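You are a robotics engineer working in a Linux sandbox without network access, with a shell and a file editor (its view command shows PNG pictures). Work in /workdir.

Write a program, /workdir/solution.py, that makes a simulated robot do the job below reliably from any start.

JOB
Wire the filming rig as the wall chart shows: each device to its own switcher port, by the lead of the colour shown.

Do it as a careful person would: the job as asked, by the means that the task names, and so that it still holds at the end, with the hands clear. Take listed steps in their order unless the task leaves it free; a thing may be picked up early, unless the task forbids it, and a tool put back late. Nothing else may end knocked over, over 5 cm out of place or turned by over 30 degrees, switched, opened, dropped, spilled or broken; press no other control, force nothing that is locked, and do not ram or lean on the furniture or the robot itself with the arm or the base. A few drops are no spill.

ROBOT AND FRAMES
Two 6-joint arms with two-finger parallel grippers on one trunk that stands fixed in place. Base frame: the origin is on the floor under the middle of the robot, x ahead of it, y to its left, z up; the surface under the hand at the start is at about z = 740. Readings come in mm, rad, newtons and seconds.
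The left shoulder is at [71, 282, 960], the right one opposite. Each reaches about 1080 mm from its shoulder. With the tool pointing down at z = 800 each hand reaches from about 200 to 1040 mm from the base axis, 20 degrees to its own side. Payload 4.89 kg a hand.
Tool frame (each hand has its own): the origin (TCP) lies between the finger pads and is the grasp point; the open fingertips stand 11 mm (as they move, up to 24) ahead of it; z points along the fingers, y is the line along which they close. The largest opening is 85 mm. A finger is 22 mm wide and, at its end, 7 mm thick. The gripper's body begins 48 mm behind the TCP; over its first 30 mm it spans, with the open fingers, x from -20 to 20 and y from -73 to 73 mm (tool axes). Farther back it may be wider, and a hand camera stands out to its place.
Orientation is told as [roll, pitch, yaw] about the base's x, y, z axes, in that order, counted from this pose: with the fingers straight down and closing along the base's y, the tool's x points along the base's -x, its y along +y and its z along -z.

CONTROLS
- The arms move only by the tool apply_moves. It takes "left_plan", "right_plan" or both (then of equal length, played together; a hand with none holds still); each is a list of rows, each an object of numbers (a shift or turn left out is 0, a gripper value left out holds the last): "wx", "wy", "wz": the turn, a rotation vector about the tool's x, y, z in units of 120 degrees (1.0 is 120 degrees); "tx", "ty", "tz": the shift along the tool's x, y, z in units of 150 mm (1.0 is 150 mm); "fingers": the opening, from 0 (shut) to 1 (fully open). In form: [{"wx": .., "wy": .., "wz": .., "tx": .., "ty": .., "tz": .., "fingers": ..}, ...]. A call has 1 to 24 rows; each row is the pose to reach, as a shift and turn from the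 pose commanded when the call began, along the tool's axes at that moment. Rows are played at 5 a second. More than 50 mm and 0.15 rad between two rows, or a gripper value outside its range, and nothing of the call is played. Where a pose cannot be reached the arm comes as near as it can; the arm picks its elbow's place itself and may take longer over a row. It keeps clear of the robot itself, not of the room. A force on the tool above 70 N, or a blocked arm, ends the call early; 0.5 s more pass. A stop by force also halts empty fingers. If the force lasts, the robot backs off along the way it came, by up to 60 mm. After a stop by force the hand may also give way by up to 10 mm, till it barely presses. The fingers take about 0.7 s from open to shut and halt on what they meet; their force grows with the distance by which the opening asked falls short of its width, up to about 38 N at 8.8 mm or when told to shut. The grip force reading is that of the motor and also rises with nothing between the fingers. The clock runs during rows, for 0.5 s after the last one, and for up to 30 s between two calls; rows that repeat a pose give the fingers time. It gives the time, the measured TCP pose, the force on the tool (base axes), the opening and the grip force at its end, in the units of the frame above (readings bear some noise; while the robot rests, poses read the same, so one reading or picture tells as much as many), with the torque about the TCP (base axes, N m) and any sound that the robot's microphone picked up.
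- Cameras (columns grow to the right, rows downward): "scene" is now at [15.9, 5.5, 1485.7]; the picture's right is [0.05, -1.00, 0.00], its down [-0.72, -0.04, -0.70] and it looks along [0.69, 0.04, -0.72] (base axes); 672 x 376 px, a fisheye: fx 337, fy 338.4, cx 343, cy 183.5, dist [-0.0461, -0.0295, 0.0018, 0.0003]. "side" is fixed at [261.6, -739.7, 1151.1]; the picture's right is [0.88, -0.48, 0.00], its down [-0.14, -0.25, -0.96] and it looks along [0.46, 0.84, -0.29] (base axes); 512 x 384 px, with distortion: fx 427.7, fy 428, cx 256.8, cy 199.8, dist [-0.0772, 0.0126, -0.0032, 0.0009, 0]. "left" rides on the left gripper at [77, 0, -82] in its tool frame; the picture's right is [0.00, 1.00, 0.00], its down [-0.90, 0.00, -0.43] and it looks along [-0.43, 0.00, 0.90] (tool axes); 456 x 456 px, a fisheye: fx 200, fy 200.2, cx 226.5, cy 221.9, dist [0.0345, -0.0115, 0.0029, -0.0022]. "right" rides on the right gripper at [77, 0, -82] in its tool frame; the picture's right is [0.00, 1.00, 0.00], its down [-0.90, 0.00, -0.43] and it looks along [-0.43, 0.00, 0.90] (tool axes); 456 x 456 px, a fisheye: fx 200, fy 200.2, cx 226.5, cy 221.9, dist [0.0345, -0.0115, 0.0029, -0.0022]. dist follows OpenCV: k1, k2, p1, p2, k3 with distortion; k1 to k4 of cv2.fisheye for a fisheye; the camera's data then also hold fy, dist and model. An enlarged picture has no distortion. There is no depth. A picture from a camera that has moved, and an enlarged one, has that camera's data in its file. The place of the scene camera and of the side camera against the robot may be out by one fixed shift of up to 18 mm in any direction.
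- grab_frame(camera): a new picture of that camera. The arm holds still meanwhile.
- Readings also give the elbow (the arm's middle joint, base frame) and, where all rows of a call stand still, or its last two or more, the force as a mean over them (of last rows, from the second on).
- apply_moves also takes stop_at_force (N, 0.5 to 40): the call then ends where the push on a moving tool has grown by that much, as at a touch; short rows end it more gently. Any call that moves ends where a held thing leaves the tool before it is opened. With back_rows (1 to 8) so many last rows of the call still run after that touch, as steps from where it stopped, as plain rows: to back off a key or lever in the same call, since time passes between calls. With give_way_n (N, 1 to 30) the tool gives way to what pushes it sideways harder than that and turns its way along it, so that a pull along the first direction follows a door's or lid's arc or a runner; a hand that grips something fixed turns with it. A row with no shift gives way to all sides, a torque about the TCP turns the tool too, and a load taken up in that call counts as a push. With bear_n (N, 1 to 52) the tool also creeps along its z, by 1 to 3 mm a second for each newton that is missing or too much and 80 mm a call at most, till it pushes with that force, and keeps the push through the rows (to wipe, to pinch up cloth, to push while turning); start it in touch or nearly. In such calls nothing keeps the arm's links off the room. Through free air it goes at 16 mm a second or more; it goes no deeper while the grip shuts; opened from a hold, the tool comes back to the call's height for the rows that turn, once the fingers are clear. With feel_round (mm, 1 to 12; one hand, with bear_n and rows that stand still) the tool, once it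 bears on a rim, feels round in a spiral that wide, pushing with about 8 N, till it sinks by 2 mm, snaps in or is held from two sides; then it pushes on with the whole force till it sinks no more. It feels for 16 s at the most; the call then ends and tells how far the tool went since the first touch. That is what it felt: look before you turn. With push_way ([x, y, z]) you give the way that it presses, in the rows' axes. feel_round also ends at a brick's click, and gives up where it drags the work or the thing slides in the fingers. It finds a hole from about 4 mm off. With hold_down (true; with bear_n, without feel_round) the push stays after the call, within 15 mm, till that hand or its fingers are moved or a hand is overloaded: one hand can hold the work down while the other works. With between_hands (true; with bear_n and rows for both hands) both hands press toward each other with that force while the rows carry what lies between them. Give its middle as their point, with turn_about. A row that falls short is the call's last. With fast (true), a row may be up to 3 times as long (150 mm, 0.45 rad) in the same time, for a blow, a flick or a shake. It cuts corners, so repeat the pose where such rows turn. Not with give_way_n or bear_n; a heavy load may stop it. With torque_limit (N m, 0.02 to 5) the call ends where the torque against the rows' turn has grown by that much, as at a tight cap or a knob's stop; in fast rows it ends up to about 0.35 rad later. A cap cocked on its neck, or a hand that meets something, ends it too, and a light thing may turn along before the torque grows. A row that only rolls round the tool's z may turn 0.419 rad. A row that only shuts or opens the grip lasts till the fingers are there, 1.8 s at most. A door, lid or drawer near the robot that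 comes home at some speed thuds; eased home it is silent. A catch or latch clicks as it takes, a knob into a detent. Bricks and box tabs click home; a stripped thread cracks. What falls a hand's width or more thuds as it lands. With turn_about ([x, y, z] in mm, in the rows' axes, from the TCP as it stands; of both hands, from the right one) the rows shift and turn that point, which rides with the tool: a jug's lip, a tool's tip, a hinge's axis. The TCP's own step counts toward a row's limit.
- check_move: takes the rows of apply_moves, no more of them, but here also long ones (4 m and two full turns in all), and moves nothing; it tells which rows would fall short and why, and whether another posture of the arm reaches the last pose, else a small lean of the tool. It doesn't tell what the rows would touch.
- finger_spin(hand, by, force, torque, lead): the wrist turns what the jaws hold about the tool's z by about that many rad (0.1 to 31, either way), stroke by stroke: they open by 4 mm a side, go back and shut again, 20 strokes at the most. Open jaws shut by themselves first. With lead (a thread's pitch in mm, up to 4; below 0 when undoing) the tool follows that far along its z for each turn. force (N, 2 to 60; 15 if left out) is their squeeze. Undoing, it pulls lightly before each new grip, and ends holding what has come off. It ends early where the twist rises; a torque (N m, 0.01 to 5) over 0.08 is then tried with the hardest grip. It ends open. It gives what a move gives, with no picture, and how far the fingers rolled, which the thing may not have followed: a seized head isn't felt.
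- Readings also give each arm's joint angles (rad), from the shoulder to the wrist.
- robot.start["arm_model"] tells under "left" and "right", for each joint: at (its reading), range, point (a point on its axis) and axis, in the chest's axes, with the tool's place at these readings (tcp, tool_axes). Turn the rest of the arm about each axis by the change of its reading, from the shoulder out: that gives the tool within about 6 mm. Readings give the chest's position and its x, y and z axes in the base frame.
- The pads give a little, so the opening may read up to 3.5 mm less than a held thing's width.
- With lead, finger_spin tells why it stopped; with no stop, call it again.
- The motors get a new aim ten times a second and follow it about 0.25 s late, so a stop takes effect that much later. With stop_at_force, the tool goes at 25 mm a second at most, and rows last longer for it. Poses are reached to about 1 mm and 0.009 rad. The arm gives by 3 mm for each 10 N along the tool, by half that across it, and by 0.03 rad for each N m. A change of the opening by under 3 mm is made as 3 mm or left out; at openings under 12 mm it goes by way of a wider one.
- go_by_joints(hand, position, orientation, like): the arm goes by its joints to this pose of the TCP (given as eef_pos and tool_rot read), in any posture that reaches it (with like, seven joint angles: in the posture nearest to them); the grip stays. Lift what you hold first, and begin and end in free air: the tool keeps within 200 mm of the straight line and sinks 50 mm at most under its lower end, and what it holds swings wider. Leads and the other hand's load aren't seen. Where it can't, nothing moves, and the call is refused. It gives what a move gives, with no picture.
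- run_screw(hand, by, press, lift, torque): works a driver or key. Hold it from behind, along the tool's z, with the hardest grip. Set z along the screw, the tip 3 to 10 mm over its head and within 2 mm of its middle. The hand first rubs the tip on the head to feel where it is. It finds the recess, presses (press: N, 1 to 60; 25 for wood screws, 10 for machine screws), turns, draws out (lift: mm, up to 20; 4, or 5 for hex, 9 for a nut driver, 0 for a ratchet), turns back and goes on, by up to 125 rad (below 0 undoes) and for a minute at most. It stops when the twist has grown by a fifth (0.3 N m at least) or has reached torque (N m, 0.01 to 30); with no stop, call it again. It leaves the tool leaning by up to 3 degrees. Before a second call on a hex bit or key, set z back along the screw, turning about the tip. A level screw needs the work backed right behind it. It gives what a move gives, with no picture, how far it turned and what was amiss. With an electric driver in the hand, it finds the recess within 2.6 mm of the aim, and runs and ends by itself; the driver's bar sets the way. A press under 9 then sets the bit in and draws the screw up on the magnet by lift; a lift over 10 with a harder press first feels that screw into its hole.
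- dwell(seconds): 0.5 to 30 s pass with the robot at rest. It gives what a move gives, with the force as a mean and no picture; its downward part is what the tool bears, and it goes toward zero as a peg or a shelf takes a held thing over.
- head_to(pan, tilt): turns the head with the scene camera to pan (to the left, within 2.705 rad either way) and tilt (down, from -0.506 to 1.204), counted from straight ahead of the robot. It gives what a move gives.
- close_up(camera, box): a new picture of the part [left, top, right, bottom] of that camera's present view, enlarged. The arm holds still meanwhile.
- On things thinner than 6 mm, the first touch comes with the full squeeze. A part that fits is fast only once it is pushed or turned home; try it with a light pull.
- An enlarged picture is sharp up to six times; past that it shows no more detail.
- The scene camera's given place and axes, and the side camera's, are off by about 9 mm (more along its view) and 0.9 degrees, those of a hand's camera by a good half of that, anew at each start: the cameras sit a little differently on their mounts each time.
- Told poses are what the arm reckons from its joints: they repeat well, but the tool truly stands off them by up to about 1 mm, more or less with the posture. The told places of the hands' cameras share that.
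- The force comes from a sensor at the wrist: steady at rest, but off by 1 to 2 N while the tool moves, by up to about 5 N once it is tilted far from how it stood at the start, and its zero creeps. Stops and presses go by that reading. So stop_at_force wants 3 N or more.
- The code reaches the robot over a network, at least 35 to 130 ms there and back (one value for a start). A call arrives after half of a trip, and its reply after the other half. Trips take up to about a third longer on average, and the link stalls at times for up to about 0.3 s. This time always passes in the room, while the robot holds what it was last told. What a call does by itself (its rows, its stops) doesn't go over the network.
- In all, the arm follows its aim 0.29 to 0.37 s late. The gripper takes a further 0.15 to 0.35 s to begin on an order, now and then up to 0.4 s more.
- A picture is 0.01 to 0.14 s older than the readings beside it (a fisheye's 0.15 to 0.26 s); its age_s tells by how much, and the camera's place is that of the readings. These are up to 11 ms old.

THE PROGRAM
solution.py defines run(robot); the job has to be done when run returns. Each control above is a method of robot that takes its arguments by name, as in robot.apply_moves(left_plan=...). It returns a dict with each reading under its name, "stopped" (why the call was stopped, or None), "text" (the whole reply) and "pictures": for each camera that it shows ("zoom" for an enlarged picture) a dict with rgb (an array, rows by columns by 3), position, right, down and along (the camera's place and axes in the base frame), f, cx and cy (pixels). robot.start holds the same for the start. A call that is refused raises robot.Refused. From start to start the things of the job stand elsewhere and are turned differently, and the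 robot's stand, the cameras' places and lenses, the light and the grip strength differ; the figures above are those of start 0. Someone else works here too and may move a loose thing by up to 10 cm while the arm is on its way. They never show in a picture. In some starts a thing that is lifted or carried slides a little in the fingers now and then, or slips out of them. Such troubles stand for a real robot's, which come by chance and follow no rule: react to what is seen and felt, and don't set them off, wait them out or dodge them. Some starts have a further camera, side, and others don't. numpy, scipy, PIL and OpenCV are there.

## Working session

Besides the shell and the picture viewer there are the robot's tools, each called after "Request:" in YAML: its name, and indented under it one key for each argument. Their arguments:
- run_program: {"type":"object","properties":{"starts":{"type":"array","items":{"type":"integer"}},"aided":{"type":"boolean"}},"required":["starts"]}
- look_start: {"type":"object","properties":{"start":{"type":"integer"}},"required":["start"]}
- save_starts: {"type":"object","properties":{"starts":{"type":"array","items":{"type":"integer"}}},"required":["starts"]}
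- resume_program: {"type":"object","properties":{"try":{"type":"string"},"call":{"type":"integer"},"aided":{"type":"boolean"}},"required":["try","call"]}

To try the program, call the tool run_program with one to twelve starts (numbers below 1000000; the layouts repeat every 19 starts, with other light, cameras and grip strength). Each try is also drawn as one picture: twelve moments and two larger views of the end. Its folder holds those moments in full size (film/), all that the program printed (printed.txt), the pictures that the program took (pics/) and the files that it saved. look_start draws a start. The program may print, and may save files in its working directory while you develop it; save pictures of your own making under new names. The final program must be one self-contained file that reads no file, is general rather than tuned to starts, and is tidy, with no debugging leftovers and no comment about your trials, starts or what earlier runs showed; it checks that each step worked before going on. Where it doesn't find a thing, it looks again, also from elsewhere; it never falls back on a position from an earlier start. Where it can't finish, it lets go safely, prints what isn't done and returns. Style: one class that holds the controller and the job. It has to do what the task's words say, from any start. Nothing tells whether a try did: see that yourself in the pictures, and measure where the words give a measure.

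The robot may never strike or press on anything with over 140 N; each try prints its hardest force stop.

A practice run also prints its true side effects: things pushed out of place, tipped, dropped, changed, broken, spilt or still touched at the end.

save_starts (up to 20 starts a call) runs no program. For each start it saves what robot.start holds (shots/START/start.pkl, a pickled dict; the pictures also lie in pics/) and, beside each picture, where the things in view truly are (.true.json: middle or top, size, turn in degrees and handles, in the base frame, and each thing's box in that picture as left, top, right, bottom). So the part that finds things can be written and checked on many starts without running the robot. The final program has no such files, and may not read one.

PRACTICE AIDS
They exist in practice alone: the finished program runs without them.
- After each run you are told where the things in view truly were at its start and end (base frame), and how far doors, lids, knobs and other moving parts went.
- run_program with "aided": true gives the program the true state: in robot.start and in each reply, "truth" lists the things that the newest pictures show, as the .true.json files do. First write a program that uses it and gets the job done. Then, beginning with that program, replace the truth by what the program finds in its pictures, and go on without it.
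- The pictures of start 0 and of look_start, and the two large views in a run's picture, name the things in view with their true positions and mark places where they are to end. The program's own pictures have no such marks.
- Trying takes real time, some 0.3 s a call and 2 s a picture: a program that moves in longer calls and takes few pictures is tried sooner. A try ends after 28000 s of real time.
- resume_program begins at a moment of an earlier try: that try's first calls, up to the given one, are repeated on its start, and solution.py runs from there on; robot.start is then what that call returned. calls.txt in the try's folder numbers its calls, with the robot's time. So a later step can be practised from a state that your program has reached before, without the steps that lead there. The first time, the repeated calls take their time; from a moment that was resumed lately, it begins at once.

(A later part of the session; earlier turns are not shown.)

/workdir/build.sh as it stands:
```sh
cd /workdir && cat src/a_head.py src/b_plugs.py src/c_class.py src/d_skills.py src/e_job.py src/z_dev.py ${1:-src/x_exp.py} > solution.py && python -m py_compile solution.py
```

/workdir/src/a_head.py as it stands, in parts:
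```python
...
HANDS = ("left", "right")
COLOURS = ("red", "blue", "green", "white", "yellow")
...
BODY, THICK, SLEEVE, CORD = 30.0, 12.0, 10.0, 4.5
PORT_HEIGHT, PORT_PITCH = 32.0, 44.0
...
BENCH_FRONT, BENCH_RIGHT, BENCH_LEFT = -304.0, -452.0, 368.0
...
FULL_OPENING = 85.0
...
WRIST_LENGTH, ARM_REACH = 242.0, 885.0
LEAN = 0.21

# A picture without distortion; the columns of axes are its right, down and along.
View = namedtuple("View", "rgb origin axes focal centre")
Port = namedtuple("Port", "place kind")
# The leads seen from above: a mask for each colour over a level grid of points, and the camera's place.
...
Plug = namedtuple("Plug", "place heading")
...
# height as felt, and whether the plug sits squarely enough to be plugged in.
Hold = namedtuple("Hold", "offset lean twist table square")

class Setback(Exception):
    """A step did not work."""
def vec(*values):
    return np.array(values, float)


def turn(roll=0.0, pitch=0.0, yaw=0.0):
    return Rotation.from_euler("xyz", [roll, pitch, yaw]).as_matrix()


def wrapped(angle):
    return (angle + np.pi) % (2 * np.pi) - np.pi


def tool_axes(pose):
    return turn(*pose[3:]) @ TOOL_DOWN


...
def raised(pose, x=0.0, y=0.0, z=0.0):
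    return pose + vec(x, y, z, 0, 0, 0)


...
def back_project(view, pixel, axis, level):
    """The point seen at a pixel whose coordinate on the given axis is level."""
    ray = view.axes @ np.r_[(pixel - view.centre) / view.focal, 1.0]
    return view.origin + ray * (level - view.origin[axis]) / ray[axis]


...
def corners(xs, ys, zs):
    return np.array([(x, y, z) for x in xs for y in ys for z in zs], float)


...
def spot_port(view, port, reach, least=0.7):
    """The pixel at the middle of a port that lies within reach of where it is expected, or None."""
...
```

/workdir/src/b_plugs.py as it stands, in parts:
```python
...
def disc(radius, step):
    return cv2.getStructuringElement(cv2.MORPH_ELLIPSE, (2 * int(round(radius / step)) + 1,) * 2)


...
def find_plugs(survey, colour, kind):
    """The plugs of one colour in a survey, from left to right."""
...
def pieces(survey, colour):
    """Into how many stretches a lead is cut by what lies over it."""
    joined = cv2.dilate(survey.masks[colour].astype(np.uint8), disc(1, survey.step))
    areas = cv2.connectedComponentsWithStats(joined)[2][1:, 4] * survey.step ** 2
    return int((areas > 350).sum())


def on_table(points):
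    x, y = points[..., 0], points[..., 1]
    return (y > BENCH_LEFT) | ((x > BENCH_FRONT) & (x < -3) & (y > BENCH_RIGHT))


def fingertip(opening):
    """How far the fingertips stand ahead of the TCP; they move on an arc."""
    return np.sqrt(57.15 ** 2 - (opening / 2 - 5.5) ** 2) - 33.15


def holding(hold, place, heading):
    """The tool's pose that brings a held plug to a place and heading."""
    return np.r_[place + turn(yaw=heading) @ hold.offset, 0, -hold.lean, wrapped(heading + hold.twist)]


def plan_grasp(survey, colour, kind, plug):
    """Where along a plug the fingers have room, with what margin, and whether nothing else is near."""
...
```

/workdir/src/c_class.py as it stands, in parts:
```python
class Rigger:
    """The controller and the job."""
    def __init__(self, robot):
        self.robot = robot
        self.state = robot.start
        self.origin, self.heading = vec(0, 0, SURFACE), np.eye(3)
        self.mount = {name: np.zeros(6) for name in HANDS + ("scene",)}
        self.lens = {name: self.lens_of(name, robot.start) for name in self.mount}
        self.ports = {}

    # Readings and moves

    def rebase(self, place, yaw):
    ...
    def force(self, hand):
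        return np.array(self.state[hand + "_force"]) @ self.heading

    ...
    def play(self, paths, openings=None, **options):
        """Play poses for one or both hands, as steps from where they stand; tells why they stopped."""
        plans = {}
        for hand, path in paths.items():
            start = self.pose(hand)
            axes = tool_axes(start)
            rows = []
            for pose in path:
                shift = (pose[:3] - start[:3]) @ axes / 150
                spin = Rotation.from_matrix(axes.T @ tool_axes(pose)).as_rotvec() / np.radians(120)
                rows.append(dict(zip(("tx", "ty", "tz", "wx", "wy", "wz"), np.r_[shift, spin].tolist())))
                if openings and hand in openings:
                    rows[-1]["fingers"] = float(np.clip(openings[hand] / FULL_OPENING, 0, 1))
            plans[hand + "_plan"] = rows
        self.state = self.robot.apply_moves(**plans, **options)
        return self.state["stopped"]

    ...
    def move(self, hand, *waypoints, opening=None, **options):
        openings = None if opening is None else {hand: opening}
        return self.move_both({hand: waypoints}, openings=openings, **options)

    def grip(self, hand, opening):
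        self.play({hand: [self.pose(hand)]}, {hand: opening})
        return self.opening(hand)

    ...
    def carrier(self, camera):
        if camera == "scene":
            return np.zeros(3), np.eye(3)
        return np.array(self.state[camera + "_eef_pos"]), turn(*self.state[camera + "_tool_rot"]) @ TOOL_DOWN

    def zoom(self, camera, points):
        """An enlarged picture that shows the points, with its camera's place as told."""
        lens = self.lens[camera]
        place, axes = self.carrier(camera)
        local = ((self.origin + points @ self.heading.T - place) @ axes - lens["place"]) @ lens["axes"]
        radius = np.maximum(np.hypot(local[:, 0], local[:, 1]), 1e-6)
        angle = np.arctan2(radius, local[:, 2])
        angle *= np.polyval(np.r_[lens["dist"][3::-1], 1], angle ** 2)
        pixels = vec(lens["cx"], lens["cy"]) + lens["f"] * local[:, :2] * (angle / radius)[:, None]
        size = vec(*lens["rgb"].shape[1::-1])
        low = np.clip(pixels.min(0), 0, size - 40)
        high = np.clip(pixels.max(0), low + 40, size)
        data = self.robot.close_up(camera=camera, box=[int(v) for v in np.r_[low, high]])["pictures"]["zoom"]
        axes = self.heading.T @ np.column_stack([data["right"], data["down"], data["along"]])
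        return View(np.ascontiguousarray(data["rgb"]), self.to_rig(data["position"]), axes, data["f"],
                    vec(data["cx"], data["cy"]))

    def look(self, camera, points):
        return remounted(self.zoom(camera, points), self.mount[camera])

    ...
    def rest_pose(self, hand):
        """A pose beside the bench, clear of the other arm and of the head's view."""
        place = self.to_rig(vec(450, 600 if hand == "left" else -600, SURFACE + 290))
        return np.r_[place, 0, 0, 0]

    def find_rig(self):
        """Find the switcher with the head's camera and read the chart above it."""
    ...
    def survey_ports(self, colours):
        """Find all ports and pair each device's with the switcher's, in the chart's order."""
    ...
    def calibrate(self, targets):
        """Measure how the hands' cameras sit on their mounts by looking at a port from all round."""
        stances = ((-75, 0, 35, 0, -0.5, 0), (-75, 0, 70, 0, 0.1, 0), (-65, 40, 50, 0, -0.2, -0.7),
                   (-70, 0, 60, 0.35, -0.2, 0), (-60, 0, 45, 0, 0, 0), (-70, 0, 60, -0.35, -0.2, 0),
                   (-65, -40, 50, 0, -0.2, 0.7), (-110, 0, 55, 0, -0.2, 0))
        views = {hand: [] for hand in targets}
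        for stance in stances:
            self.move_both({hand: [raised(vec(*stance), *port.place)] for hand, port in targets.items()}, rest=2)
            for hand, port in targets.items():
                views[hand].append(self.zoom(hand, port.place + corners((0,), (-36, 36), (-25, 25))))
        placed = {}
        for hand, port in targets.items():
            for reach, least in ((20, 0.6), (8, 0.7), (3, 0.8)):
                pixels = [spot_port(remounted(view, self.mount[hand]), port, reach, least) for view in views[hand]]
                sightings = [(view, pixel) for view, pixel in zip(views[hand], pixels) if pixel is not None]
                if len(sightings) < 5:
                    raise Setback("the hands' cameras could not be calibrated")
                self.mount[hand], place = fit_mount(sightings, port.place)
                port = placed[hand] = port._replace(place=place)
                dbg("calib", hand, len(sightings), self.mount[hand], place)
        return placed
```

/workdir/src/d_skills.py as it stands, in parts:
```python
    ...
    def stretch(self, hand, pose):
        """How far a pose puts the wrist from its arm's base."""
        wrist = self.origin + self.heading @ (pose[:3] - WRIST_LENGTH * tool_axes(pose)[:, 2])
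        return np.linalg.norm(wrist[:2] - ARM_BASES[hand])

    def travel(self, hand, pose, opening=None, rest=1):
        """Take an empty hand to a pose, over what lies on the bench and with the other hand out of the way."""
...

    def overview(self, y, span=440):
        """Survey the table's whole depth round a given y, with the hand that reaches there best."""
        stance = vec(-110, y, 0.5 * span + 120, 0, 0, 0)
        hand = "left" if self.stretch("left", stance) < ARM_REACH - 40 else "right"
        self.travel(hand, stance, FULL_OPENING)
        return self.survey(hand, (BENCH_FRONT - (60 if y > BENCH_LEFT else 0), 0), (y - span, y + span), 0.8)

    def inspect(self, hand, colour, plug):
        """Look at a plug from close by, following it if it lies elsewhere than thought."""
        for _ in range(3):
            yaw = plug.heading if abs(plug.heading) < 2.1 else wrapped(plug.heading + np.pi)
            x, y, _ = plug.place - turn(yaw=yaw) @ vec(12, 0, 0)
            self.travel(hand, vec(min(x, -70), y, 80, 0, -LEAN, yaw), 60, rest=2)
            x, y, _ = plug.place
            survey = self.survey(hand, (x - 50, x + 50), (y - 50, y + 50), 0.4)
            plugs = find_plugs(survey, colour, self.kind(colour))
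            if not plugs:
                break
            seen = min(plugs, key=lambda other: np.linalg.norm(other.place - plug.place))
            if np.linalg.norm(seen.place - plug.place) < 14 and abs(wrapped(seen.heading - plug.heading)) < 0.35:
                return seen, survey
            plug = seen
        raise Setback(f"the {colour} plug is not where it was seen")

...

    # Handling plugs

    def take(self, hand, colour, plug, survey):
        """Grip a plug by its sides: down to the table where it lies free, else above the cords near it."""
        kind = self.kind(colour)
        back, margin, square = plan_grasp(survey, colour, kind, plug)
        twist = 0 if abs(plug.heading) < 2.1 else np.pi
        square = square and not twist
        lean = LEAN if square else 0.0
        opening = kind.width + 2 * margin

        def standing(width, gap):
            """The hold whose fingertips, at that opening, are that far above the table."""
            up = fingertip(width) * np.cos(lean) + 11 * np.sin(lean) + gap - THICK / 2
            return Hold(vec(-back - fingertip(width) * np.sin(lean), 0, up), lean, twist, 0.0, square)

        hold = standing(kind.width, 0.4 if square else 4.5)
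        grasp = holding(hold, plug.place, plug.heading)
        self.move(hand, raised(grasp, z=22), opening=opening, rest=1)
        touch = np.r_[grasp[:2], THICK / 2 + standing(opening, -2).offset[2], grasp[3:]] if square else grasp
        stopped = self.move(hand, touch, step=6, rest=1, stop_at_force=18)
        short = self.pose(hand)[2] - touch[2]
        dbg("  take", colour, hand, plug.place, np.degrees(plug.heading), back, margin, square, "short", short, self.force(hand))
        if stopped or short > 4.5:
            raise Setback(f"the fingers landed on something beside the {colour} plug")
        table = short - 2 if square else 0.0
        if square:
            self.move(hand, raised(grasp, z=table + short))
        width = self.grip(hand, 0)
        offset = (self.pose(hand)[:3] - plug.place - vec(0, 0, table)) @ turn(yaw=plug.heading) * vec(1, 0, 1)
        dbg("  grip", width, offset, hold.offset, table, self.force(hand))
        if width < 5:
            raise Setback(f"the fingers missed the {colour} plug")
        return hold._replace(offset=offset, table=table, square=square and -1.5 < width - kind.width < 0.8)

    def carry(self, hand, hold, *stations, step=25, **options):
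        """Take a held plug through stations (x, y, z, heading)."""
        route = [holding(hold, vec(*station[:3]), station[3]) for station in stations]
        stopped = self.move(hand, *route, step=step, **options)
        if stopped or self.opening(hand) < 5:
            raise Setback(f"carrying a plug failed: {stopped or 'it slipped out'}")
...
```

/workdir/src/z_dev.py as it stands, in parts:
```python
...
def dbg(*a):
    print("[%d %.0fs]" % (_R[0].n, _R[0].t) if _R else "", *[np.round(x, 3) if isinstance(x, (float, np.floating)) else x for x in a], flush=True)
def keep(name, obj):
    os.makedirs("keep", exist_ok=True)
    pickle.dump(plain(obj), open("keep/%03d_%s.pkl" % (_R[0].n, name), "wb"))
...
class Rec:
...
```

View /workdir/v/m.png

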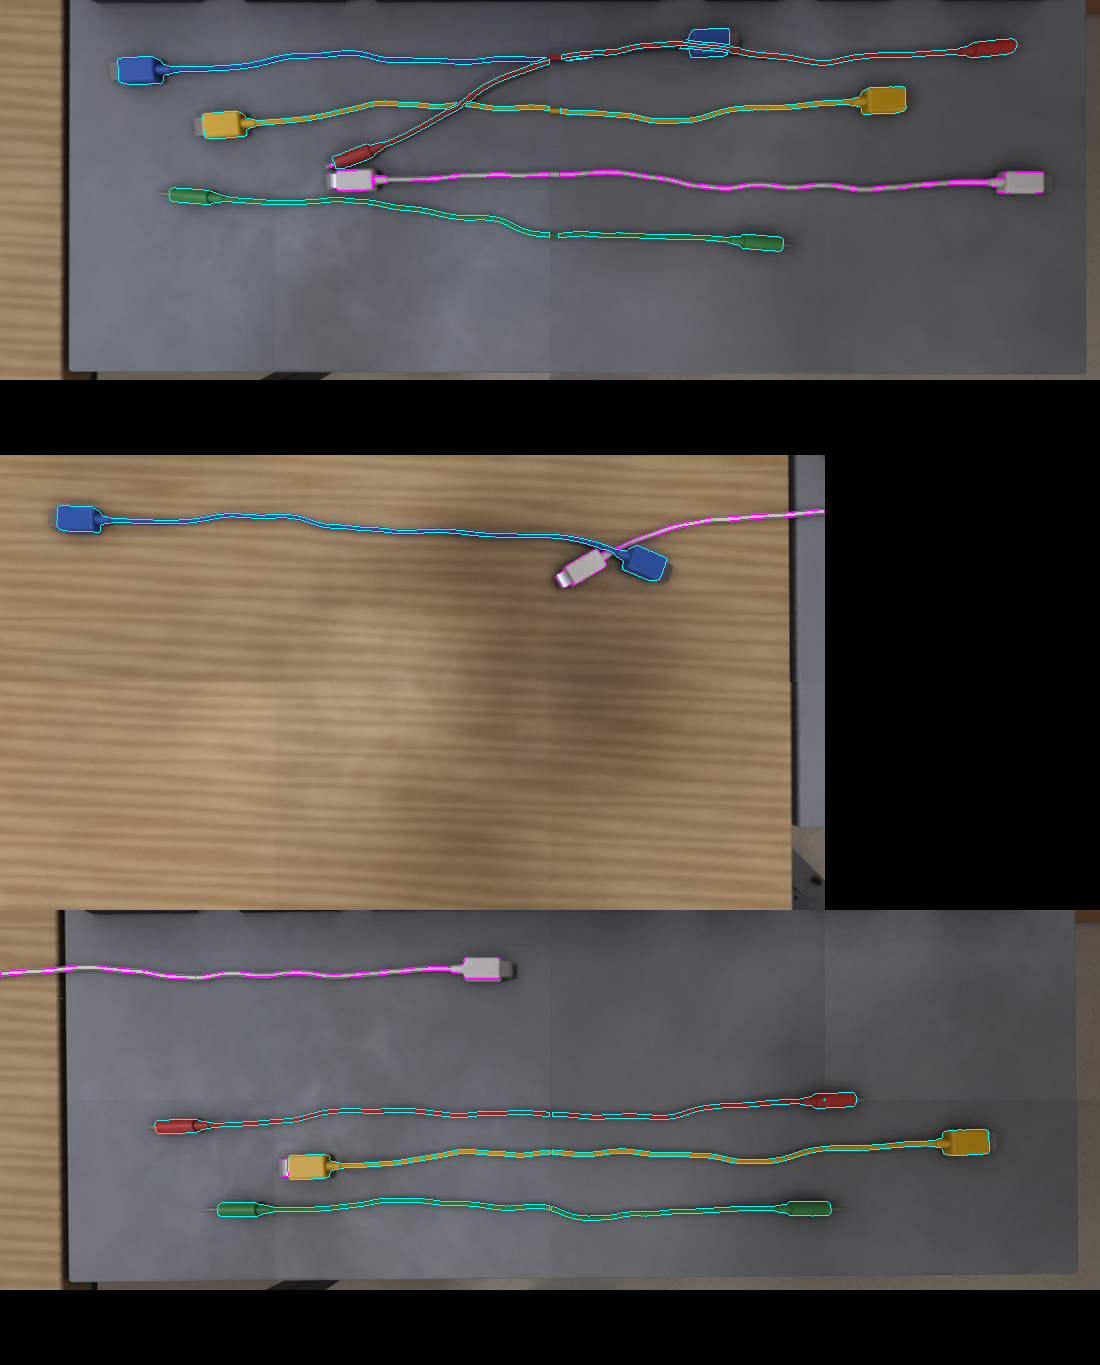

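```bash
cd /workdir && python - <<'EOF'
s=open('src/c_class.py').read()
s=s.replace('''                dbg("calib", hand, len(sightings), self.mount[hand], place)
''','''            dbg("calib", hand, len(sightings), self.mount[hand], place)
''')
s=s.replace('''    def zoom(self, camera, points):
        """An enlarged picture that shows the points, with its camera's place as told."""
        lens = self.lens[camera]
        place, axes = self.carrier(camera)
        local = ((self.origin + points @ self.heading.T - place) @ axes - lens["place"]) @ lens["axes"]
''','''    def zoom(self, camera, points):
        """An enlarged picture that shows the points, with its camera's place as told."""
        lens, mount = self.lens[camera], self.mount[camera]
        place, axes = self.carrier(camera)
        local = ((self.origin + points @ self.heading.T - place) @ axes - lens["place"]) @ lens["axes"]
        local = Rotation.from_rotvec(-mount[3:]).apply(local - mount[:3])
''')
s=s.replace('''        low = np.clip(pixels.min(0), 0, size - 40)
        high = np.clip(pixels.max(0), low + 40, size)
''','''        low = np.clip(pixels.min(0) - 3, 0, size - 40)
        high = np.clip(pixels.max(0) + 4, low + 40, size)
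''')
s=s.replace('''        self.ports = {}
''','''        self.ports = {}
        self.seated = {colour: [] for colour in COLOURS}
        self.held = None
''')
s=s.replace('''        self.state = self.robot.apply_moves(**plans, **options)
''','''        self.state = self.robot.apply_moves(**plans, **options)
''')
open('src/c_class.py','w').write(s)

s=open('src/a_head.py').read()
s=s.replace('''LEAN = 0.21
''','''LEAN = 0.21
STIFFNESS_AHEAD, STIFFNESS_ASIDE, FIRMEST_PUSH = 3.1, 6.7, 54.0
LANES = (-140.0, -200.0, -260.0, -320.0, -380.0)
LANE_START, LANE_END, HANGING = 460.0, 980.0, 555.0
''')
s=s.replace('''Hold = namedtuple("Hold", "offset lean twist table square")''','''Hold = namedtuple("Hold", "hand offset lean twist table square")''')
open('src/a_head.py','w').write(s)

s=open('src/b_plugs.py').read()
s+='''

def clear_spot(survey, colour, wish):
    """The place nearest to a wished one where a plug would lie free of the other leads."""
    points = survey.points
    if not points[0, 0, 1] < wish[1] < points[0, -1, 1]:
        return wish
    taken = np.any([mask for name, mask in survey.masks.items() if name != colour], 0).astype(np.uint8)
    taken = (cv2.morphologyEx(taken, cv2.MORPH_OPEN, disc(1, survey.step)) > 0) | ~on_table(points)
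    room = ndimage.distance_transform_edt(~taken) * survey.step
    cost = np.linalg.norm(points[..., :2] - wish, axis=-1) + 20 * np.maximum(42 - room, 0)
    cost += 20 * np.maximum(points[..., 0] + 100, 0)
    return points[np.unravel_index(cost.argmin(), cost.shape)][:2]


def hemmed_in(plug):
    """Whether a plug lies so near the devices that the knuckles would meet them."""
    return plug.place[1] < BENCH_LEFT + 20 and -plug.place[0] < 51 * abs(np.sin(plug.heading)) + 8 * abs(np.cos(plug.heading))
'''
open('src/b_plugs.py','w').write(s)

s=open('src/d_skills.py').read()
a=s.index('    def overview'); b=s.index('    def inspect')
s=s[:a]+'''    def overview(self, y, span):
        """Survey the table's whole depth round a given y."""
        stance = vec(-130, y, max(0.5 * span + 120, 245), 0, 0, 0)
        hand = min(HANDS, key=lambda name: self.stretch(name, stance) - (150 if name == "left" else 0))
        self.travel(hand, stance, FULL_OPENING)
        front = BENCH_FRONT if y + span < BENCH_LEFT + 60 else LANES[-1] - 78
        return self.survey(hand, (front, 0), (max(y - span, BENCH_RIGHT), y + span), 0.8)

    def search(self, colour, y):
        """A lead's loose plug near a given y, else wherever it lies, and the survey that shows it."""
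        for middle, span in [(y, 200)] + sorted([(-30, 440), (660, 380)], key=lambda look: abs(look[0] - y)):
            survey = self.overview(middle, span)
            plugs = [plug for plug in find_plugs(survey, colour, self.kind(colour))
                     if all(np.linalg.norm((plug.place - port.place)[:2]) > 40 for port in self.seated[colour])]
            if plugs:
                return min(plugs, key=lambda plug: abs(plug.place[1] - y)), survey
        raise Setback(f"no loose {colour} plug is to be seen")

'''+s[b:]
a=s.index('    # Handling plugs')
s=s[:a]+'''    # Handling plugs

    def draw_out(self, hand, plug):
        """Reach behind a plug's sleeve with shut fingertips and sweep it away from the devices."""
        side, tilt = np.sign(plug.heading), 0.58
        y = plug.place[1] - 27 * np.sin(plug.heading)
        behind = vec(-8.8 - fingertip(0) * np.sin(tilt), y, 4.8 + fingertip(0) * np.cos(tilt), -side * tilt, 0, side * np.pi / 2)
        above = raised(behind, x=-13, z=25)
        self.move(hand, raised(above, x=-30, z=25), above, opening=0, rest=1)
        stopped = self.move(hand, behind, step=6, rest=1, stop_at_force=10)
        dbg("  draw", self.pose(hand) - behind, self.force(hand))
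        swept = raised(self.pose(hand), x=-38)
        self.move(hand, swept, step=8, stop_at_force=15)
        self.move(hand, raised(swept, x=3, z=50))

    def take(self, hand, colour, plug):
        """Grip a plug by its sides: down to the table where it lies free, else above the cords near it."""
        plug, survey = self.inspect(hand, colour, plug)
        for _ in range(3):
            if hemmed_in(plug):
                self.draw_out(hand, plug)
                plug, survey = self.inspect(hand, colour, plug._replace(place=plug.place - vec(18, 0, 0)))
        kind = self.kind(colour)
        back, margin, square = plan_grasp(survey, colour, kind, plug)
        twist = 0 if abs(plug.heading) < 2.1 else np.pi
        square = square and not twist
        lean = LEAN if square else 0.0
        opening = kind.width + 2 * margin

        def standing(width, gap):
            """The hold whose fingertips, at that opening, are that far above the table."""
            up = fingertip(width) * np.cos(lean) + 11 * np.sin(lean) + gap - THICK / 2
            return Hold(hand, vec(-back - fingertip(width) * np.sin(lean), 0, up), lean, twist, 0.0, square)

        hold = standing(kind.width, 0.4 if square else 4.5)
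        grasp = holding(hold, plug.place, plug.heading)
        self.move(hand, raised(grasp, z=22), opening=opening, rest=1)
        touch = np.r_[grasp[:2], THICK / 2 + standing(opening, -2).offset[2], grasp[3:]] if square else grasp
        stopped = self.move(hand, touch, step=6, rest=1, stop_at_force=18)
        short = self.pose(hand)[2] - touch[2]
        dbg("  take", colour, hand, plug.place, np.degrees(plug.heading), back, margin, square, "short", short, self.force(hand))
        if stopped or short > 4.5:
            raise Setback(f"the fingers landed on something beside the {colour} plug")
        table = short - 2 if square else 0.0
        if square:
            self.move(hand, raised(grasp, z=table + short))
        width = self.grip(hand, 0)
        offset = (self.pose(hand)[:3] - plug.place - vec(0, 0, table)) @ turn(yaw=plug.heading) * vec(1, 0, 1)
        dbg("  grip", width, offset, hold.offset, table, self.force(hand))
        if width < 5:
            raise Setback(f"the fingers missed the {colour} plug")
        self.held = hold._replace(offset=offset, table=table, square=square and -1.5 < width - kind.width < 0.8)
        return plug

    def carried(self):
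        """Where the held plug is."""
        pose = self.pose(self.held.hand)
        upright = np.r_[0, 0, 0, 0, -self.held.lean, self.held.twist]
        offset = tool_axes(pose) @ tool_axes(upright).T @ self.held.offset
        return Plug(pose[:3] - offset, wrapped(pose[5] - self.held.twist))

    def carry(self, *stations, step=25, **options):
        """Take the held plug through stations (x, y, z, heading)."""
        hand = self.held.hand
        route = [holding(self.held, vec(*station[:3]), station[3]) for station in stations]
        stopped = self.move(hand, *route, step=step, **options)
        if self.opening(hand) < 5:
            self.held = None
            raise Setback("a plug slipped out of the fingers")
        if stopped:
            raise Setback(f"a plug could not be carried on: {stopped}")

    def let_go(self, hand):
        self.held = None
        self.grip(hand, self.opening(hand) + 9)
        pose = self.pose(hand)
        self.move(hand, raised(pose, *(-45 * tool_axes(pose)[:, 2])))

    def lay(self, x, y, heading):
        self.carry((x, y, THICK / 2 + 10, heading))
        hand = self.held.hand
        self.move(hand, holding(self.held, vec(x, y, THICK / 2 + 0.8), heading), step=5, stop_at_force=12)
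        self.let_go(hand)
        return Plug(vec(x, y, THICK / 2), heading)

    def park(self, colour, plug, lane):
        """Lift a lead by its left plug till it hangs free, and lay it along a lane of the side table."""
        plug = self.take("left", colour, plug)
        x, y, _ = plug.place
        along, end = np.pi / 2, LANE_END
        while self.stretch("left", holding(self.held, vec(lane, end, 0), along)) > ARM_REACH + 15:
            end -= 10
        self.carry((min(x, -65), y, 40, plug.heading), (min(x, -130), min(y, 180), 280, along), (-190, 110, HANGING, along), step=35, rest=2)
        SNAP(self)
        self.carry((lane, LANE_START, HANGING, along), step=26, rest=4)
        SNAP(self)
        self.carry((lane, LANE_START + 30, HANGING - 90, along), (lane, end - 230, 300, along), step=30)
        SNAP(self)
        self.carry((lane, end, 25, along), step=30)
        self.lay(lane, end, along)

    # Plugging in

    def aim(self, port):
        """Bring the held plug up to a port; gives the place of its middle when its tip meets the face."""
        hand, reach = self.held.hand, vec(port.kind.tip + BODY / 2, 0, 0)
        place = expected = port.place + vec(0, 0, self.held.table)
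        sighted = False
        for gap in (28, 18):
            self.carry(*[(*(place - reach - vec(more + gap, 0, 0)), 0) for more in (4, 0)], step=15, rest=2)
            view = self.look(hand, place + corners((-gap - port.kind.tip - BODY - SLEEVE, 0), (-16, 16), (-8, 8)))
            pixel = spot_port(view, port._replace(place=place), 6)
            keep("aim", [view, self.pose(hand), self.held, port])
            if pixel is not None:
                seen = back_project(view, pixel, 0, expected[0])
                slope = (seen[2] - view.origin[2]) / (seen[0] - view.origin[0])
                share = (seen[2] - expected[2]) / (2.0 * slope ** 2 + 0.4)
                place = vec(expected[0] - 2.0 * slope * share, seen[1], expected[2] + 0.15 * share)
                sighted = True
                dbg("  aim", seen - expected, place - expected)
        if not sighted:
            raise Setback("the port is not to be seen past the plug")
        return place - reach

    def push(self, port, contact):
        """Push the held plug at a port, harder as long as it gives; tells if it snapped, and how deep it got."""
        hand, tip = self.held.hand, port.kind.tip
        for gap in (10, 6.5, 3.5):
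            self.carry((*(contact - vec(gap, 0, 0)), 0), rest=1)
        idle = self.force(hand)
        dbg("  at", self.carried().place - contact, idle)
        step, load, snapped, depth = 9.5, np.zeros(3), False, -3.5
        for _ in range(9):
            plug = self.carried()
            easing = 0.5 * load / STIFFNESS_ASIDE * (abs(load) > 2.5)
            goal = holding(self.held, plug.place + vec(step, *easing[1:]), 0)
            stopped = self.move(hand, goal, step=3, rest=1)
            load, last, depth = self.force(hand) - idle, depth, self.carried().place[0] - contact[0]
            snapped = "snap" in str(self.state.get("heard"))
            dbg("  push", self.carried().place - contact, load, self.pose(hand)[3:], snapped)
            if snapped or stopped or -load[0] > FIRMEST_PUSH - 2 or (depth < 1.2 and -load[0] > 10) or depth > tip + 6:
                break
            step = min(5, (FIRMEST_PUSH + load[0]) / STIFFNESS_AHEAD)
        slack = max(-load[0] - 2, 0) / STIFFNESS_AHEAD
        self.move(hand, holding(self.held, self.carried().place - vec(slack, 0, 0), 0), step=6, rest=1)
        dbg("  eased", self.carried().place - contact, self.force(hand) - idle)
        return snapped, depth

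    def insert(self, port):
        """Plug the held plug into a port, trying a little higher, lower and aside if it meets the face."""
        hand = self.held.hand
        contact = self.aim(port)
        for y, z in ((0, 0), (0, 1.3), (0, -1.3), (1.3, 0), (-1.3, 0), (0, 2.6), (0, -2.6)):
            snapped, depth = self.push(port, contact + vec(0, y, z))
            if snapped:
                self.let_go(hand)
                return
            contact[0] += np.clip(depth, -3, 0)
            self.carry((*(self.carried().place - vec(max(depth, 0) + 8, 0, 0)), 0), step=6)
        raise Setback("a plug did not go home")
'''
open('src/d_skills.py','w').write(s)
EOF
cat > src/e_job.py <<'EOF'

    # The job

    def recover(self, setback):
        """Put down what is held and lift the hands clear."""
        dbg("SETBACK", setback)
        if self.held:
            (x, y, _), heading = self.carried()
            x = min(x, -150)
            try:
                self.carry((x, y, 45, heading))
                self.lay(x, y, heading)
            except Setback:
                pass
        for hand in HANDS:
            if self.pose(hand)[2] < 70 or self.held and self.held.hand == hand:
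                self.let_go(hand)

    def clear_bench(self, order):
        """Park leads, topmost first, till at most one is left that can be wired first; gives what is left."""
        lying = []
        for _ in range(2 * len(order)):
            survey = self.overview(-30, 440)
            bench = survey.points[..., 1] < BENCH_LEFT - 20
            plugs = {colour: find_plugs(survey, colour, self.kind(colour)) for colour in order}
            lying = [colour for colour in order if any(plug.place[1] < BENCH_LEFT - 20 for plug in plugs[colour])]
            rightward = {colour: self.ports[colour][1].place[1] < -3 * PORT_PITCH for colour in lying}
            dbg("bench", {c: (pieces(survey, c), [p.place[:2].round().tolist() for p in plugs[c]]) for c in lying})
            if len(lying) < 2 and all(rightward.values()):
                break
            colour = min(lying, key=lambda name: (pieces(survey, name) - len(plugs[name]), rightward[name],
                                                  -order.index(name)))
            try:
                plug = plugs[colour][0] if len(plugs[colour]) == 2 else self.search(colour, 600)[0]
                self.park(colour, plug, LANES[order.index(colour)])
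            except Setback as setback:
                self.recover(setback)
        return lying

    def choose_hand(self, plug, port):
        """The hand to take a plug with, and whether it reaches the port too."""
        poses = [np.r_[plug.place, 0, -LEAN, plug.heading], np.r_[port.place - vec(20, 0, 0), 0, -LEAN, 0]]
        stretches = {hand: [self.stretch(hand, pose) for pose in poses] for hand in HANDS}
        hand = min(HANDS, key=lambda name: max(stretches[name]))
        if max(stretches[hand]) < ARM_REACH:
            return hand, True
        return min(HANDS, key=lambda name: stretches[name][0]), False

    def connect(self, colour, port, y):
        """Plug a lead's loose end, which lies near a given y, into a port."""
        plug = None
        for _ in range(8):
            try:
                if plug is None:
                    plug, survey = self.search(colour, y)
                hand, direct = self.choose_hand(plug, port)
                plug = self.take(hand, colour, plug)
                x, y, _ = plug.place
                heading = np.clip(plug.heading, -np.pi / 2, np.pi / 2)
                lifted = (min(x, -65), y, 45, plug.heading)
                if direct and self.held.square:
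                    goal = port.place[1]
                    near = goal + np.clip(y - goal, -120, 120)
                    between = (-115, near, 55, heading / 2) if self.seated[colour] else (np.clip(x, -220, -130), near, 45, heading)
                    y = goal
                    self.carry(lifted, between, (-85, goal, 48, 0))
                    self.insert(port)
                    self.seated[colour].append(port)
                    return
                wish = vec(np.clip(x, -240, -140), y) if direct else vec(-200, 60)
                for anchor in self.seated[colour]:
                    way = wish - anchor.place[:2]
                    wish = wish - way * max(1 - (np.linalg.norm(plug.place[:2] - anchor.place[:2]) - 40) / np.linalg.norm(way), 0)
                x, y = clear_spot(survey, colour, wish)
                self.carry(lifted, (x, y, 45, heading))
                plug = self.lay(x, y, heading)
            except Setback as setback:
                self.recover(setback)
                plug = None
        raise Setback(f"the {colour} lead could not be plugged in")

    def wire(self, colour, y):
        left, right = self.ports[colour]
        self.connect(colour, right, y)
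        self.connect(colour, left, right.place[1] + 400)

    def run(self):
        colours = self.find_rig()
        self.survey_ports(colours)
        dbg("RIG", self.origin, self.heading[1, 0])
        order = colours[::-1]
        left_over = self.clear_bench(order)
        for colour in sorted(order, key=lambda name: name not in left_over):
            dbg("WIRE", colour)
            STATE(self)
            self.wire(colour, -280 if colour in left_over else LANE_START)
        self.travel("left", self.rest_pose("left"))
EOF
python - <<'EOF'
s=open('/workdir/src/z_dev.py').read()
s=s.replace('''for x in a], flush=True)''','''for x in a], flush=True, file=_F)''').replace("_R = []","_R = []\n_F = open('dbg.txt', 'w')")
s+='''def SNAP(g):
    if "side" in g.robot.start["pictures"]: g.robot.grab_frame(camera="side")
    g.robot.grab_frame(camera="scene")
def STATE(g):
    keep("state", {k: v for k, v in vars(g).items() if k not in ("robot", "state")})
'''
open('/workdir/src/z_dev.py','w').write(s)
EOF
cat > src/x_exp.py <<'EOF'
def run(robot):
    t=time.time()
    Rigger(Rec(robot)).run()
    dbg("real", time.time()-t)
EOF
sh build.sh
```

```text
(no output)
```

Request:
run_program:
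  starts: [1,7,9,13]

```text
start 1: the program ran to its end; ended at 718 s after 476 calls; force stops 0; side effects: none; picture: runs/011_start1/film.png
truly, at the start (base frame, mm): red lead middle [695.0, 9.0, 744.0]; red plug middle [729.0, 266.0, 746.0], turned -11.0 degrees; red plug middle [658.0, -246.0, 746.0], turned -176.0 degrees; blue lead middle [786.0, -14.0, 743.0]; blue plug middle [752.0, 211.0, 746.0], turned 8.0 degrees; blue plug middle [824.0, -238.0, 748.0], turned -168.0 degrees; green lead middle [594.0, 36.0, 743.0]; green plug middle [585.0, 266.0, 746.0], turned 2.0 degrees; green plug middle [603.0, -193.0, 746.0], turned -178.0 degrees; white lead middle [820.0, -86.0, 743.0]; white plug middle [823.0, 177.0, 746.0], turned -1.0 degrees; white plug middle [817.0, -348.0, 746.0], turned 179.0 degrees; yellow lead middle [672.0, -137.0, 743.0]; yellow plug middle [648.0, 125.0, 746.0], turned 5.0 degrees; yellow plug middle [697.0, -398.0, 746.0], turned -175.0 degrees
truly, at the end (base frame, mm): red lead middle [710.0, 157.0, 754.0]; red plug middle [839.0, 278.0, 773.0], turned -89.0 degrees; red plug middle [840.0, 65.0, 772.0], turned -90.0 degrees; blue lead middle [723.0, 81.0, 754.0]; blue plug middle [839.0, 158.0, 773.0], turned -91.0 degrees; blue plug middle [839.0, 21.0, 772.0], turned -90.0 degrees; green lead middle [726.0, -123.0, 755.0]; green plug middle [842.0, -22.0, 772.0], turned -89.0 degrees; green plug middle [842.0, -202.0, 772.0], turned -90.0 degrees; white lead middle [711.0, -186.0, 752.0]; white plug middle [839.0, -66.0, 772.0], turned -90.0 degrees; white plug middle [839.0, -292.0, 771.0], turned -90.0 degrees; yellow lead middle [720.0, -262.0, 751.0]; yellow plug middle [839.0, -110.0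, 771.0], turned -90.0 degrees; yellow plug middle [839.0, -402.0, 771.0], turned -91.0 degrees

start 7: the program ran to its end; ended at 645 s after 490 calls; force stops 0; side effects: none; picture: runs/011_start7/film.png
truly, at the start (base frame, mm): red lead middle [615.0, 19.0, 743.0]; red plug middle [634.0, 279.0, 746.0], turned -9.0 degrees; red plug middle [584.0, -240.0, 746.0], turned 174.0 degrees; blue lead middle [665.0, 223.0, 743.0]; blue plug middle [637.0, 446.0, 746.0], turned 9.0 degrees; blue plug middle [670.0, -3.0, 746.0], turned -176.0 degrees; green lead middle [453.0, 7.0, 744.0]; green plug middle [436.0, 236.0, 746.0], turned 6.0 degrees; green plug middle [482.0, -220.0, 746.0], turned -173.0 degrees; white lead middle [621.0, 121.0, 744.0]; white plug middle [680.0, 376.0, 746.0], turned -9.0 degrees; white plug middle [570.0, -135.0, 746.0], turned 169.0 degrees; yellow lead middle [465.0, 20.0, 743.0]; yellow plug middle [489.0, 280.0, 746.0], turned -6.0 degrees; yellow plug middle [446.0, -240.0, 746.0], turned -176.0 degrees
truly, at the end (base frame, mm): red lead middle [560.0, 308.0, 754.0]; red plug middle [689.0, 428.0, 773.0], turned -89.0 degrees; red plug middle [690.0, 216.0, 772.0], turned -90.0 degrees; blue lead middle [572.0, 232.0, 754.0]; blue plug middle [689.0, 308.0, 773.0], turned -90.0 degrees; blue plug middle [689.0, 171.0, 772.0], turned -89.0 degrees; green lead middle [575.0, 26.0, 755.0]; green plug middle [692.0, 128.0, 772.0], turned -90.0 degrees; green plug middle [692.0, -52.0, 772.0], turned -90.0 degrees; white lead middle [561.0, -36.0, 752.0]; white plug middle [689.0, 84.0, 772.0], turned -90.0 degrees; white plug middle [689.0, -142.0, 771.0], turned -90.0 degrees; yellow lead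 middle [569.0, -110.0, 752.0]; yellow plug middle [689.0, 40.0, 772.0], turned -90.0 degrees; yellow plug middle [689.0, -251.0, 772.0], turned -93.0 degrees

start 9: the program ran to its end; ended at 629 s after 479 calls; force stops 0; side effects: none; picture: runs/011_start9/film.png
truly, at the start (base frame, mm): red lead middle [699.0, 12.0, 748.0]; red plug middle [630.0, 259.0, 746.0], turned 21.0 degrees; red plug middle [716.0, -247.0, 746.0], turned -174.0 degrees; blue lead middle [709.0, 203.0, 743.0]; blue plug middle [698.0, 430.0, 746.0], turned 3.0 degrees; blue plug middle [720.0, -24.0, 746.0], turned -177.0 degrees; green lead middle [580.0, 161.0, 743.0]; green plug middle [598.0, 391.0, 746.0], turned -5.0 degrees; green plug middle [561.0, -68.0, 746.0], turned 175.0 degrees; white lead middle [611.0, -7.0, 743.0]; white plug middle [611.0, 256.0, 746.0], turned 2.0 degrees; white plug middle [609.0, -269.0, 746.0], turned 180.0 degrees; yellow lead middle [667.0, 100.0, 743.0]; yellow plug middle [655.0, 362.0, 746.0], turned 5.0 degrees; yellow plug middle [674.0, -162.0, 746.0], turned -178.0 degrees
truly, at the end (base frame, mm): red lead middle [611.0, 324.0, 753.0]; red plug middle [739.0, 428.0, 772.0], turned -89.0 degrees; red plug middle [740.0, 216.0, 772.0], turned -91.0 degrees; blue lead middle [623.0, 231.0, 754.0]; blue plug middle [739.0, 308.0, 773.0], turned -90.0 degrees; blue plug middle [739.0, 172.0, 772.0], turned -90.0 degrees; green lead middle [626.0, 27.0, 755.0]; green plug middle [742.0, 128.0, 772.0], turned -90.0 degrees; green plug middle [742.0, -52.0, 772.0], turned -90.0 degrees; white lead middle [611.0, -37.0, 752.0]; white plug middle [739.0, 84.0, 772.0], turned -90.0 degrees; white plug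 middle [739.0, -142.0, 772.0], turned -90.0 degrees; yellow lead middle [620.0, -111.0, 752.0]; yellow plug middle [739.0, 40.0, 772.0], turned -90.0 degrees; yellow plug middle [740.0, -252.0, 772.0], turned -90.0 degrees

start 13: the program ran to its end; ended at 676 s after 486 calls; force stops 0; side effects: none; picture: runs/011_start13/film.png
truly, at the start (base frame, mm): red lead middle [562.0, 73.0, 743.0]; red plug middle [550.0, 335.0, 746.0], turned 2.0 degrees; red plug middle [573.0, -190.0, 746.0], turned -177.0 degrees; blue lead middle [695.0, 31.0, 743.0]; blue plug middle [680.0, 258.0, 746.0], turned 4.0 degrees; blue plug middle [709.0, -196.0, 746.0], turned -176.0 degrees; green lead middle [501.0, -80.0, 743.0]; green plug middle [503.0, 150.0, 746.0], turned -1.0 degrees; green plug middle [499.0, -310.0, 746.0], turned 179.0 degrees; white lead middle [618.0, -14.0, 743.0]; white plug middle [617.0, 249.0, 746.0], turned 0.0 degrees; white plug middle [620.0, -276.0, 746.0], turned -180.0 degrees; yellow lead middle [545.0, -112.0, 743.0]; yellow plug middle [556.0, 151.0, 748.0], turned -4.0 degrees; yellow plug middle [534.0, -374.0, 746.0], turned 178.0 degrees
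truly, at the end (base frame, mm): red lead middle [610.0, 208.0, 754.0]; red plug middle [739.0, 328.0, 773.0], turned -89.0 degrees; red plug middle [740.0, 115.0, 772.0], turned -90.0 degrees; blue lead middle [623.0, 130.0, 753.0]; blue plug middle [739.0, 207.0, 772.0], turned -90.0 degrees; blue plug middle [739.0, 71.0, 772.0], turned -89.0 degrees; green lead middle [625.0, -74.0, 754.0]; green plug middle [741.0, 27.0, 771.0], turned -91.0 degrees; green plug middle [742.0, -153.0, 772.0], turned -90.0 degrees; white lead middle [611.0, -137.0, 752.0]; white plug middle [739.0, -16.0, 772.0], turned -90.0 degrees; white plug middle [739.0, -242.0, 772.0], turned -90.0 degrees; yellow lead middle [621.0, -210.0, 751.0]; yellow plug middle [739.0, -61.0, 772.0], turned -89.0 degrees; yellow plug middle [739.0, -352.0, 772.0], turned -91.0 degrees
```

```bash
cd /workdir; cp solution.py v/sol_011.py; for s in 1 7 9 13; do echo == $s; grep -E "SETBACK|bench|draw|real|>" runs/011_start$s/dbg.txt | grep -v "snap$" | cut -c1-260; grep -c " at " runs/011_start$s/dbg.txt; grep -c take runs/011_start$s/dbg.txt; done
```

```text
== 1
[50 42s] bench {'yellow': (2, [[-205.0, 146.0], [-156.0, -373.0]]), 'white': (2, [[-28.0, 201.0], [-36.0, -324.0]]), 'green': (1, [[-268.0, 286.0], [-249.0, -169.0]]), 'blue': (1, [[-101.0, 233.0], [-27.0, -217.0]]), 'red': (1, [[-124.0, 289.0], [-195.0, -224.
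[80 84s] bench {'yellow': (1, [[-205.0, 146.0], [-156.0, -374.0]]), 'white': (2, [[-28.0, 200.0], [-36.0, -325.0]]), 'green': (1, [[-268.0, 286.0], [-249.0, -169.0]]), 'blue': (1, [[-101.0, 233.0], [-27.0, -217.0]])}
[110 126s] bench {'yellow': (1, [[-205.0, 146.0], [-156.0, -373.0]]), 'white': (1, [[-29.0, 200.0], [-36.0, -324.0]]), 'green': (1, [[-268.0, 286.0], [-249.0, -169.0]])}
[140 168s] bench {'yellow': (1, [[-205.0, 146.0], [-156.0, -374.0]]), 'white': (1, [[-28.0, 200.0], [-36.0, -325.0]])}
[144 178s]   draw [-0.121 -0.406  0.047  0.003 -0.    -0.   ] [ 1.604 -1.295  1.2  ]
[178 221s] bench {'yellow': (1, [[-205.0, 146.0], [-156.0, -373.0]])}
[304 440s]   > apply_moves stopped in row 6 (left hand): the force on the tool changed by as much as was asked; the commanded pose now li 
[304 440s] SETBACK the fingers landed on something beside the green plug
[476 718s] real 1392.646
10
17
== 7
[50 38s] bench {'yellow': (2, [[-215.0, 153.0], [-255.0, -366.0]]), 'white': (1, [[-24.0, 250.0], [-132.0, -262.0]]), 'green': (1, [[-268.0, 107.0], [-221.0, -345.0]]), 'blue': (2, [[-68.0, 319.0], [-33.0, -130.0]]), 'red': (2, [[-70.0, 153.0], [-118.0, -367.0
[80 78s] bench {'yellow': (1, [[-215.0, 153.0], [-256.0, -367.0]]), 'white': (1, [[-23.0, 250.0], [-133.0, -262.0]]), 'blue': (2, [[-67.0, 319.0], [-33.0, -130.0]]), 'red': (2, [[-70.0, 153.0], [-118.0, -367.0]])}
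[84 88s]   draw [ 0.123 -0.033 -0.153 -0.001  0.     0.002] [-1.702  0.393  0.   ]
[117 128s] bench {'yellow': (1, [[-215.0, 152.0], [-256.0, -366.0]]), 'blue': (1, [[-73.0, 320.0], [-33.0, -130.0]]), 'red': (1, [[-73.0, 154.0], [-118.0, -367.0]])}
[147 167s] bench {'yellow': (1, [[-215.0, 153.0], [-256.0, -367.0]]), 'blue': (1, [[-73.0, 320.0], [-33.0, -130.0]])}
[177 207s] bench {'yellow': (1, [[-215.0, 153.0], [-255.0, -366.0]])}
[392 510s]   > apply_moves stopped in row 6 (left hand): the force on the tool changed by as much as was asked; the commanded pose now li 
[392 510s] SETBACK the fingers landed on something beside the red plug
[403 524s]   > apply_moves stopped in row 6 (left hand): the force on the tool changed by as much as was asked; the commanded pose now li 
[403 524s] SETBACK the fingers landed on something beside the red plug
[414 540s]   > apply_moves stopped in row 6 (left hand): the force on the tool changed by as much as was asked; the commanded pose now li 
[414 540s] SETBACK the fingers landed on something beside the red plug
[425 555s]   > apply_moves stopped in row 6 (left hand): the force on the tool changed by as much as was asked; the commanded pose now li 
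[425 555s] SETBACK the fingers landed on something beside the red plug
[436 570s]   > apply_moves stopped in row 6 (left hand): the force on the tool changed by as much as was asked; the commanded pose now li 
[436 570s] SETBACK the fingers landed on something beside the red plug
[490 645s] real 1306.485
10
19
== 9
[50 38s] bench {'yellow': (2, [[-102.0, 229.0], [-79.0, -296.0]]), 'white': (1, [[-145.0, 128.0], [-144.0, -405.0]]), 'green': (1, [[-159.0, 255.0], [-193.0, -200.0]]), 'blue': (2, [[-59.0, 296.0]]), 'red': (1, [[-126.0, 126.0], [-37.0, -382.0]])}
[79 77s] bench {'yellow': (1, [[-102.0, 229.0], [-80.0, -296.0]]), 'white': (1, [[-145.0, 128.0], [-144.0, -405.0]]), 'green': (1, [[-159.0, 255.0], [-194.0, -200.0]]), 'blue': (1, [[-59.0, 296.0], [-35.0, -157.0]])}
[109 117s] bench {'yellow': (1, [[-102.0, 229.0], [-80.0, -296.0]]), 'white': (1, [[-145.0, 129.0], [-145.0, -405.0]]), 'green': (1, [[-159.0, 255.0], [-194.0, -200.0]])}
[139 155s] bench {'yellow': (1, [[-102.0, 229.0], [-80.0, -296.0]]), 'white': (1, [[-145.0, 129.0], [-145.0, -405.0]])}
[169 193s] bench {'yellow': (1, [[-102.0, 229.0], [-80.0, -296.0]])}
[479 629s] real 1353.835
15
16
== 13
[50 39s] bench {'yellow': (1, [[-198.0, 121.0], [-218.0, -403.0]]), 'white': (1, [[-136.0, 218.0], [-133.0, -306.0]]), 'green': (1, [[-250.0, 117.0], [-253.0, -337.0]]), 'blue': (1, [[-74.0, 227.0], [-43.0, -226.0]]), 'red': (2, [[-203.0, 303.0], [-179.0, -220
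[80 79s] bench {'yellow': (1, [[-198.0, 121.0], [-218.0, -404.0]]), 'white': (1, [[-136.0, 218.0], [-132.0, -306.0]]), 'green': (1, [[-250.0, 117.0], [-253.0, -338.0]]), 'red': (2, [[-203.0, 303.0], [-179.0, -220.0]])}
[110 119s] bench {'yellow': (1, [[-198.0, 121.0], [-218.0, -404.0]]), 'white': (1, [[-136.0, 219.0], [-132.0, -305.0]]), 'red': (2, [[-203.0, 304.0], [-179.0, -220.0]])}
[140 160s] bench {'yellow': (1, [[-198.0, 121.0], [-218.0, -404.0]]), 'red': (2, [[-204.0, 303.0], [-179.0, -220.0]])}
[169 198s] bench {'red': (1, [[-203.0, 303.0], [-179.0, -220.0]])}
[199 239s] bench {}
[486 676s] real 1384.144
10
17
```

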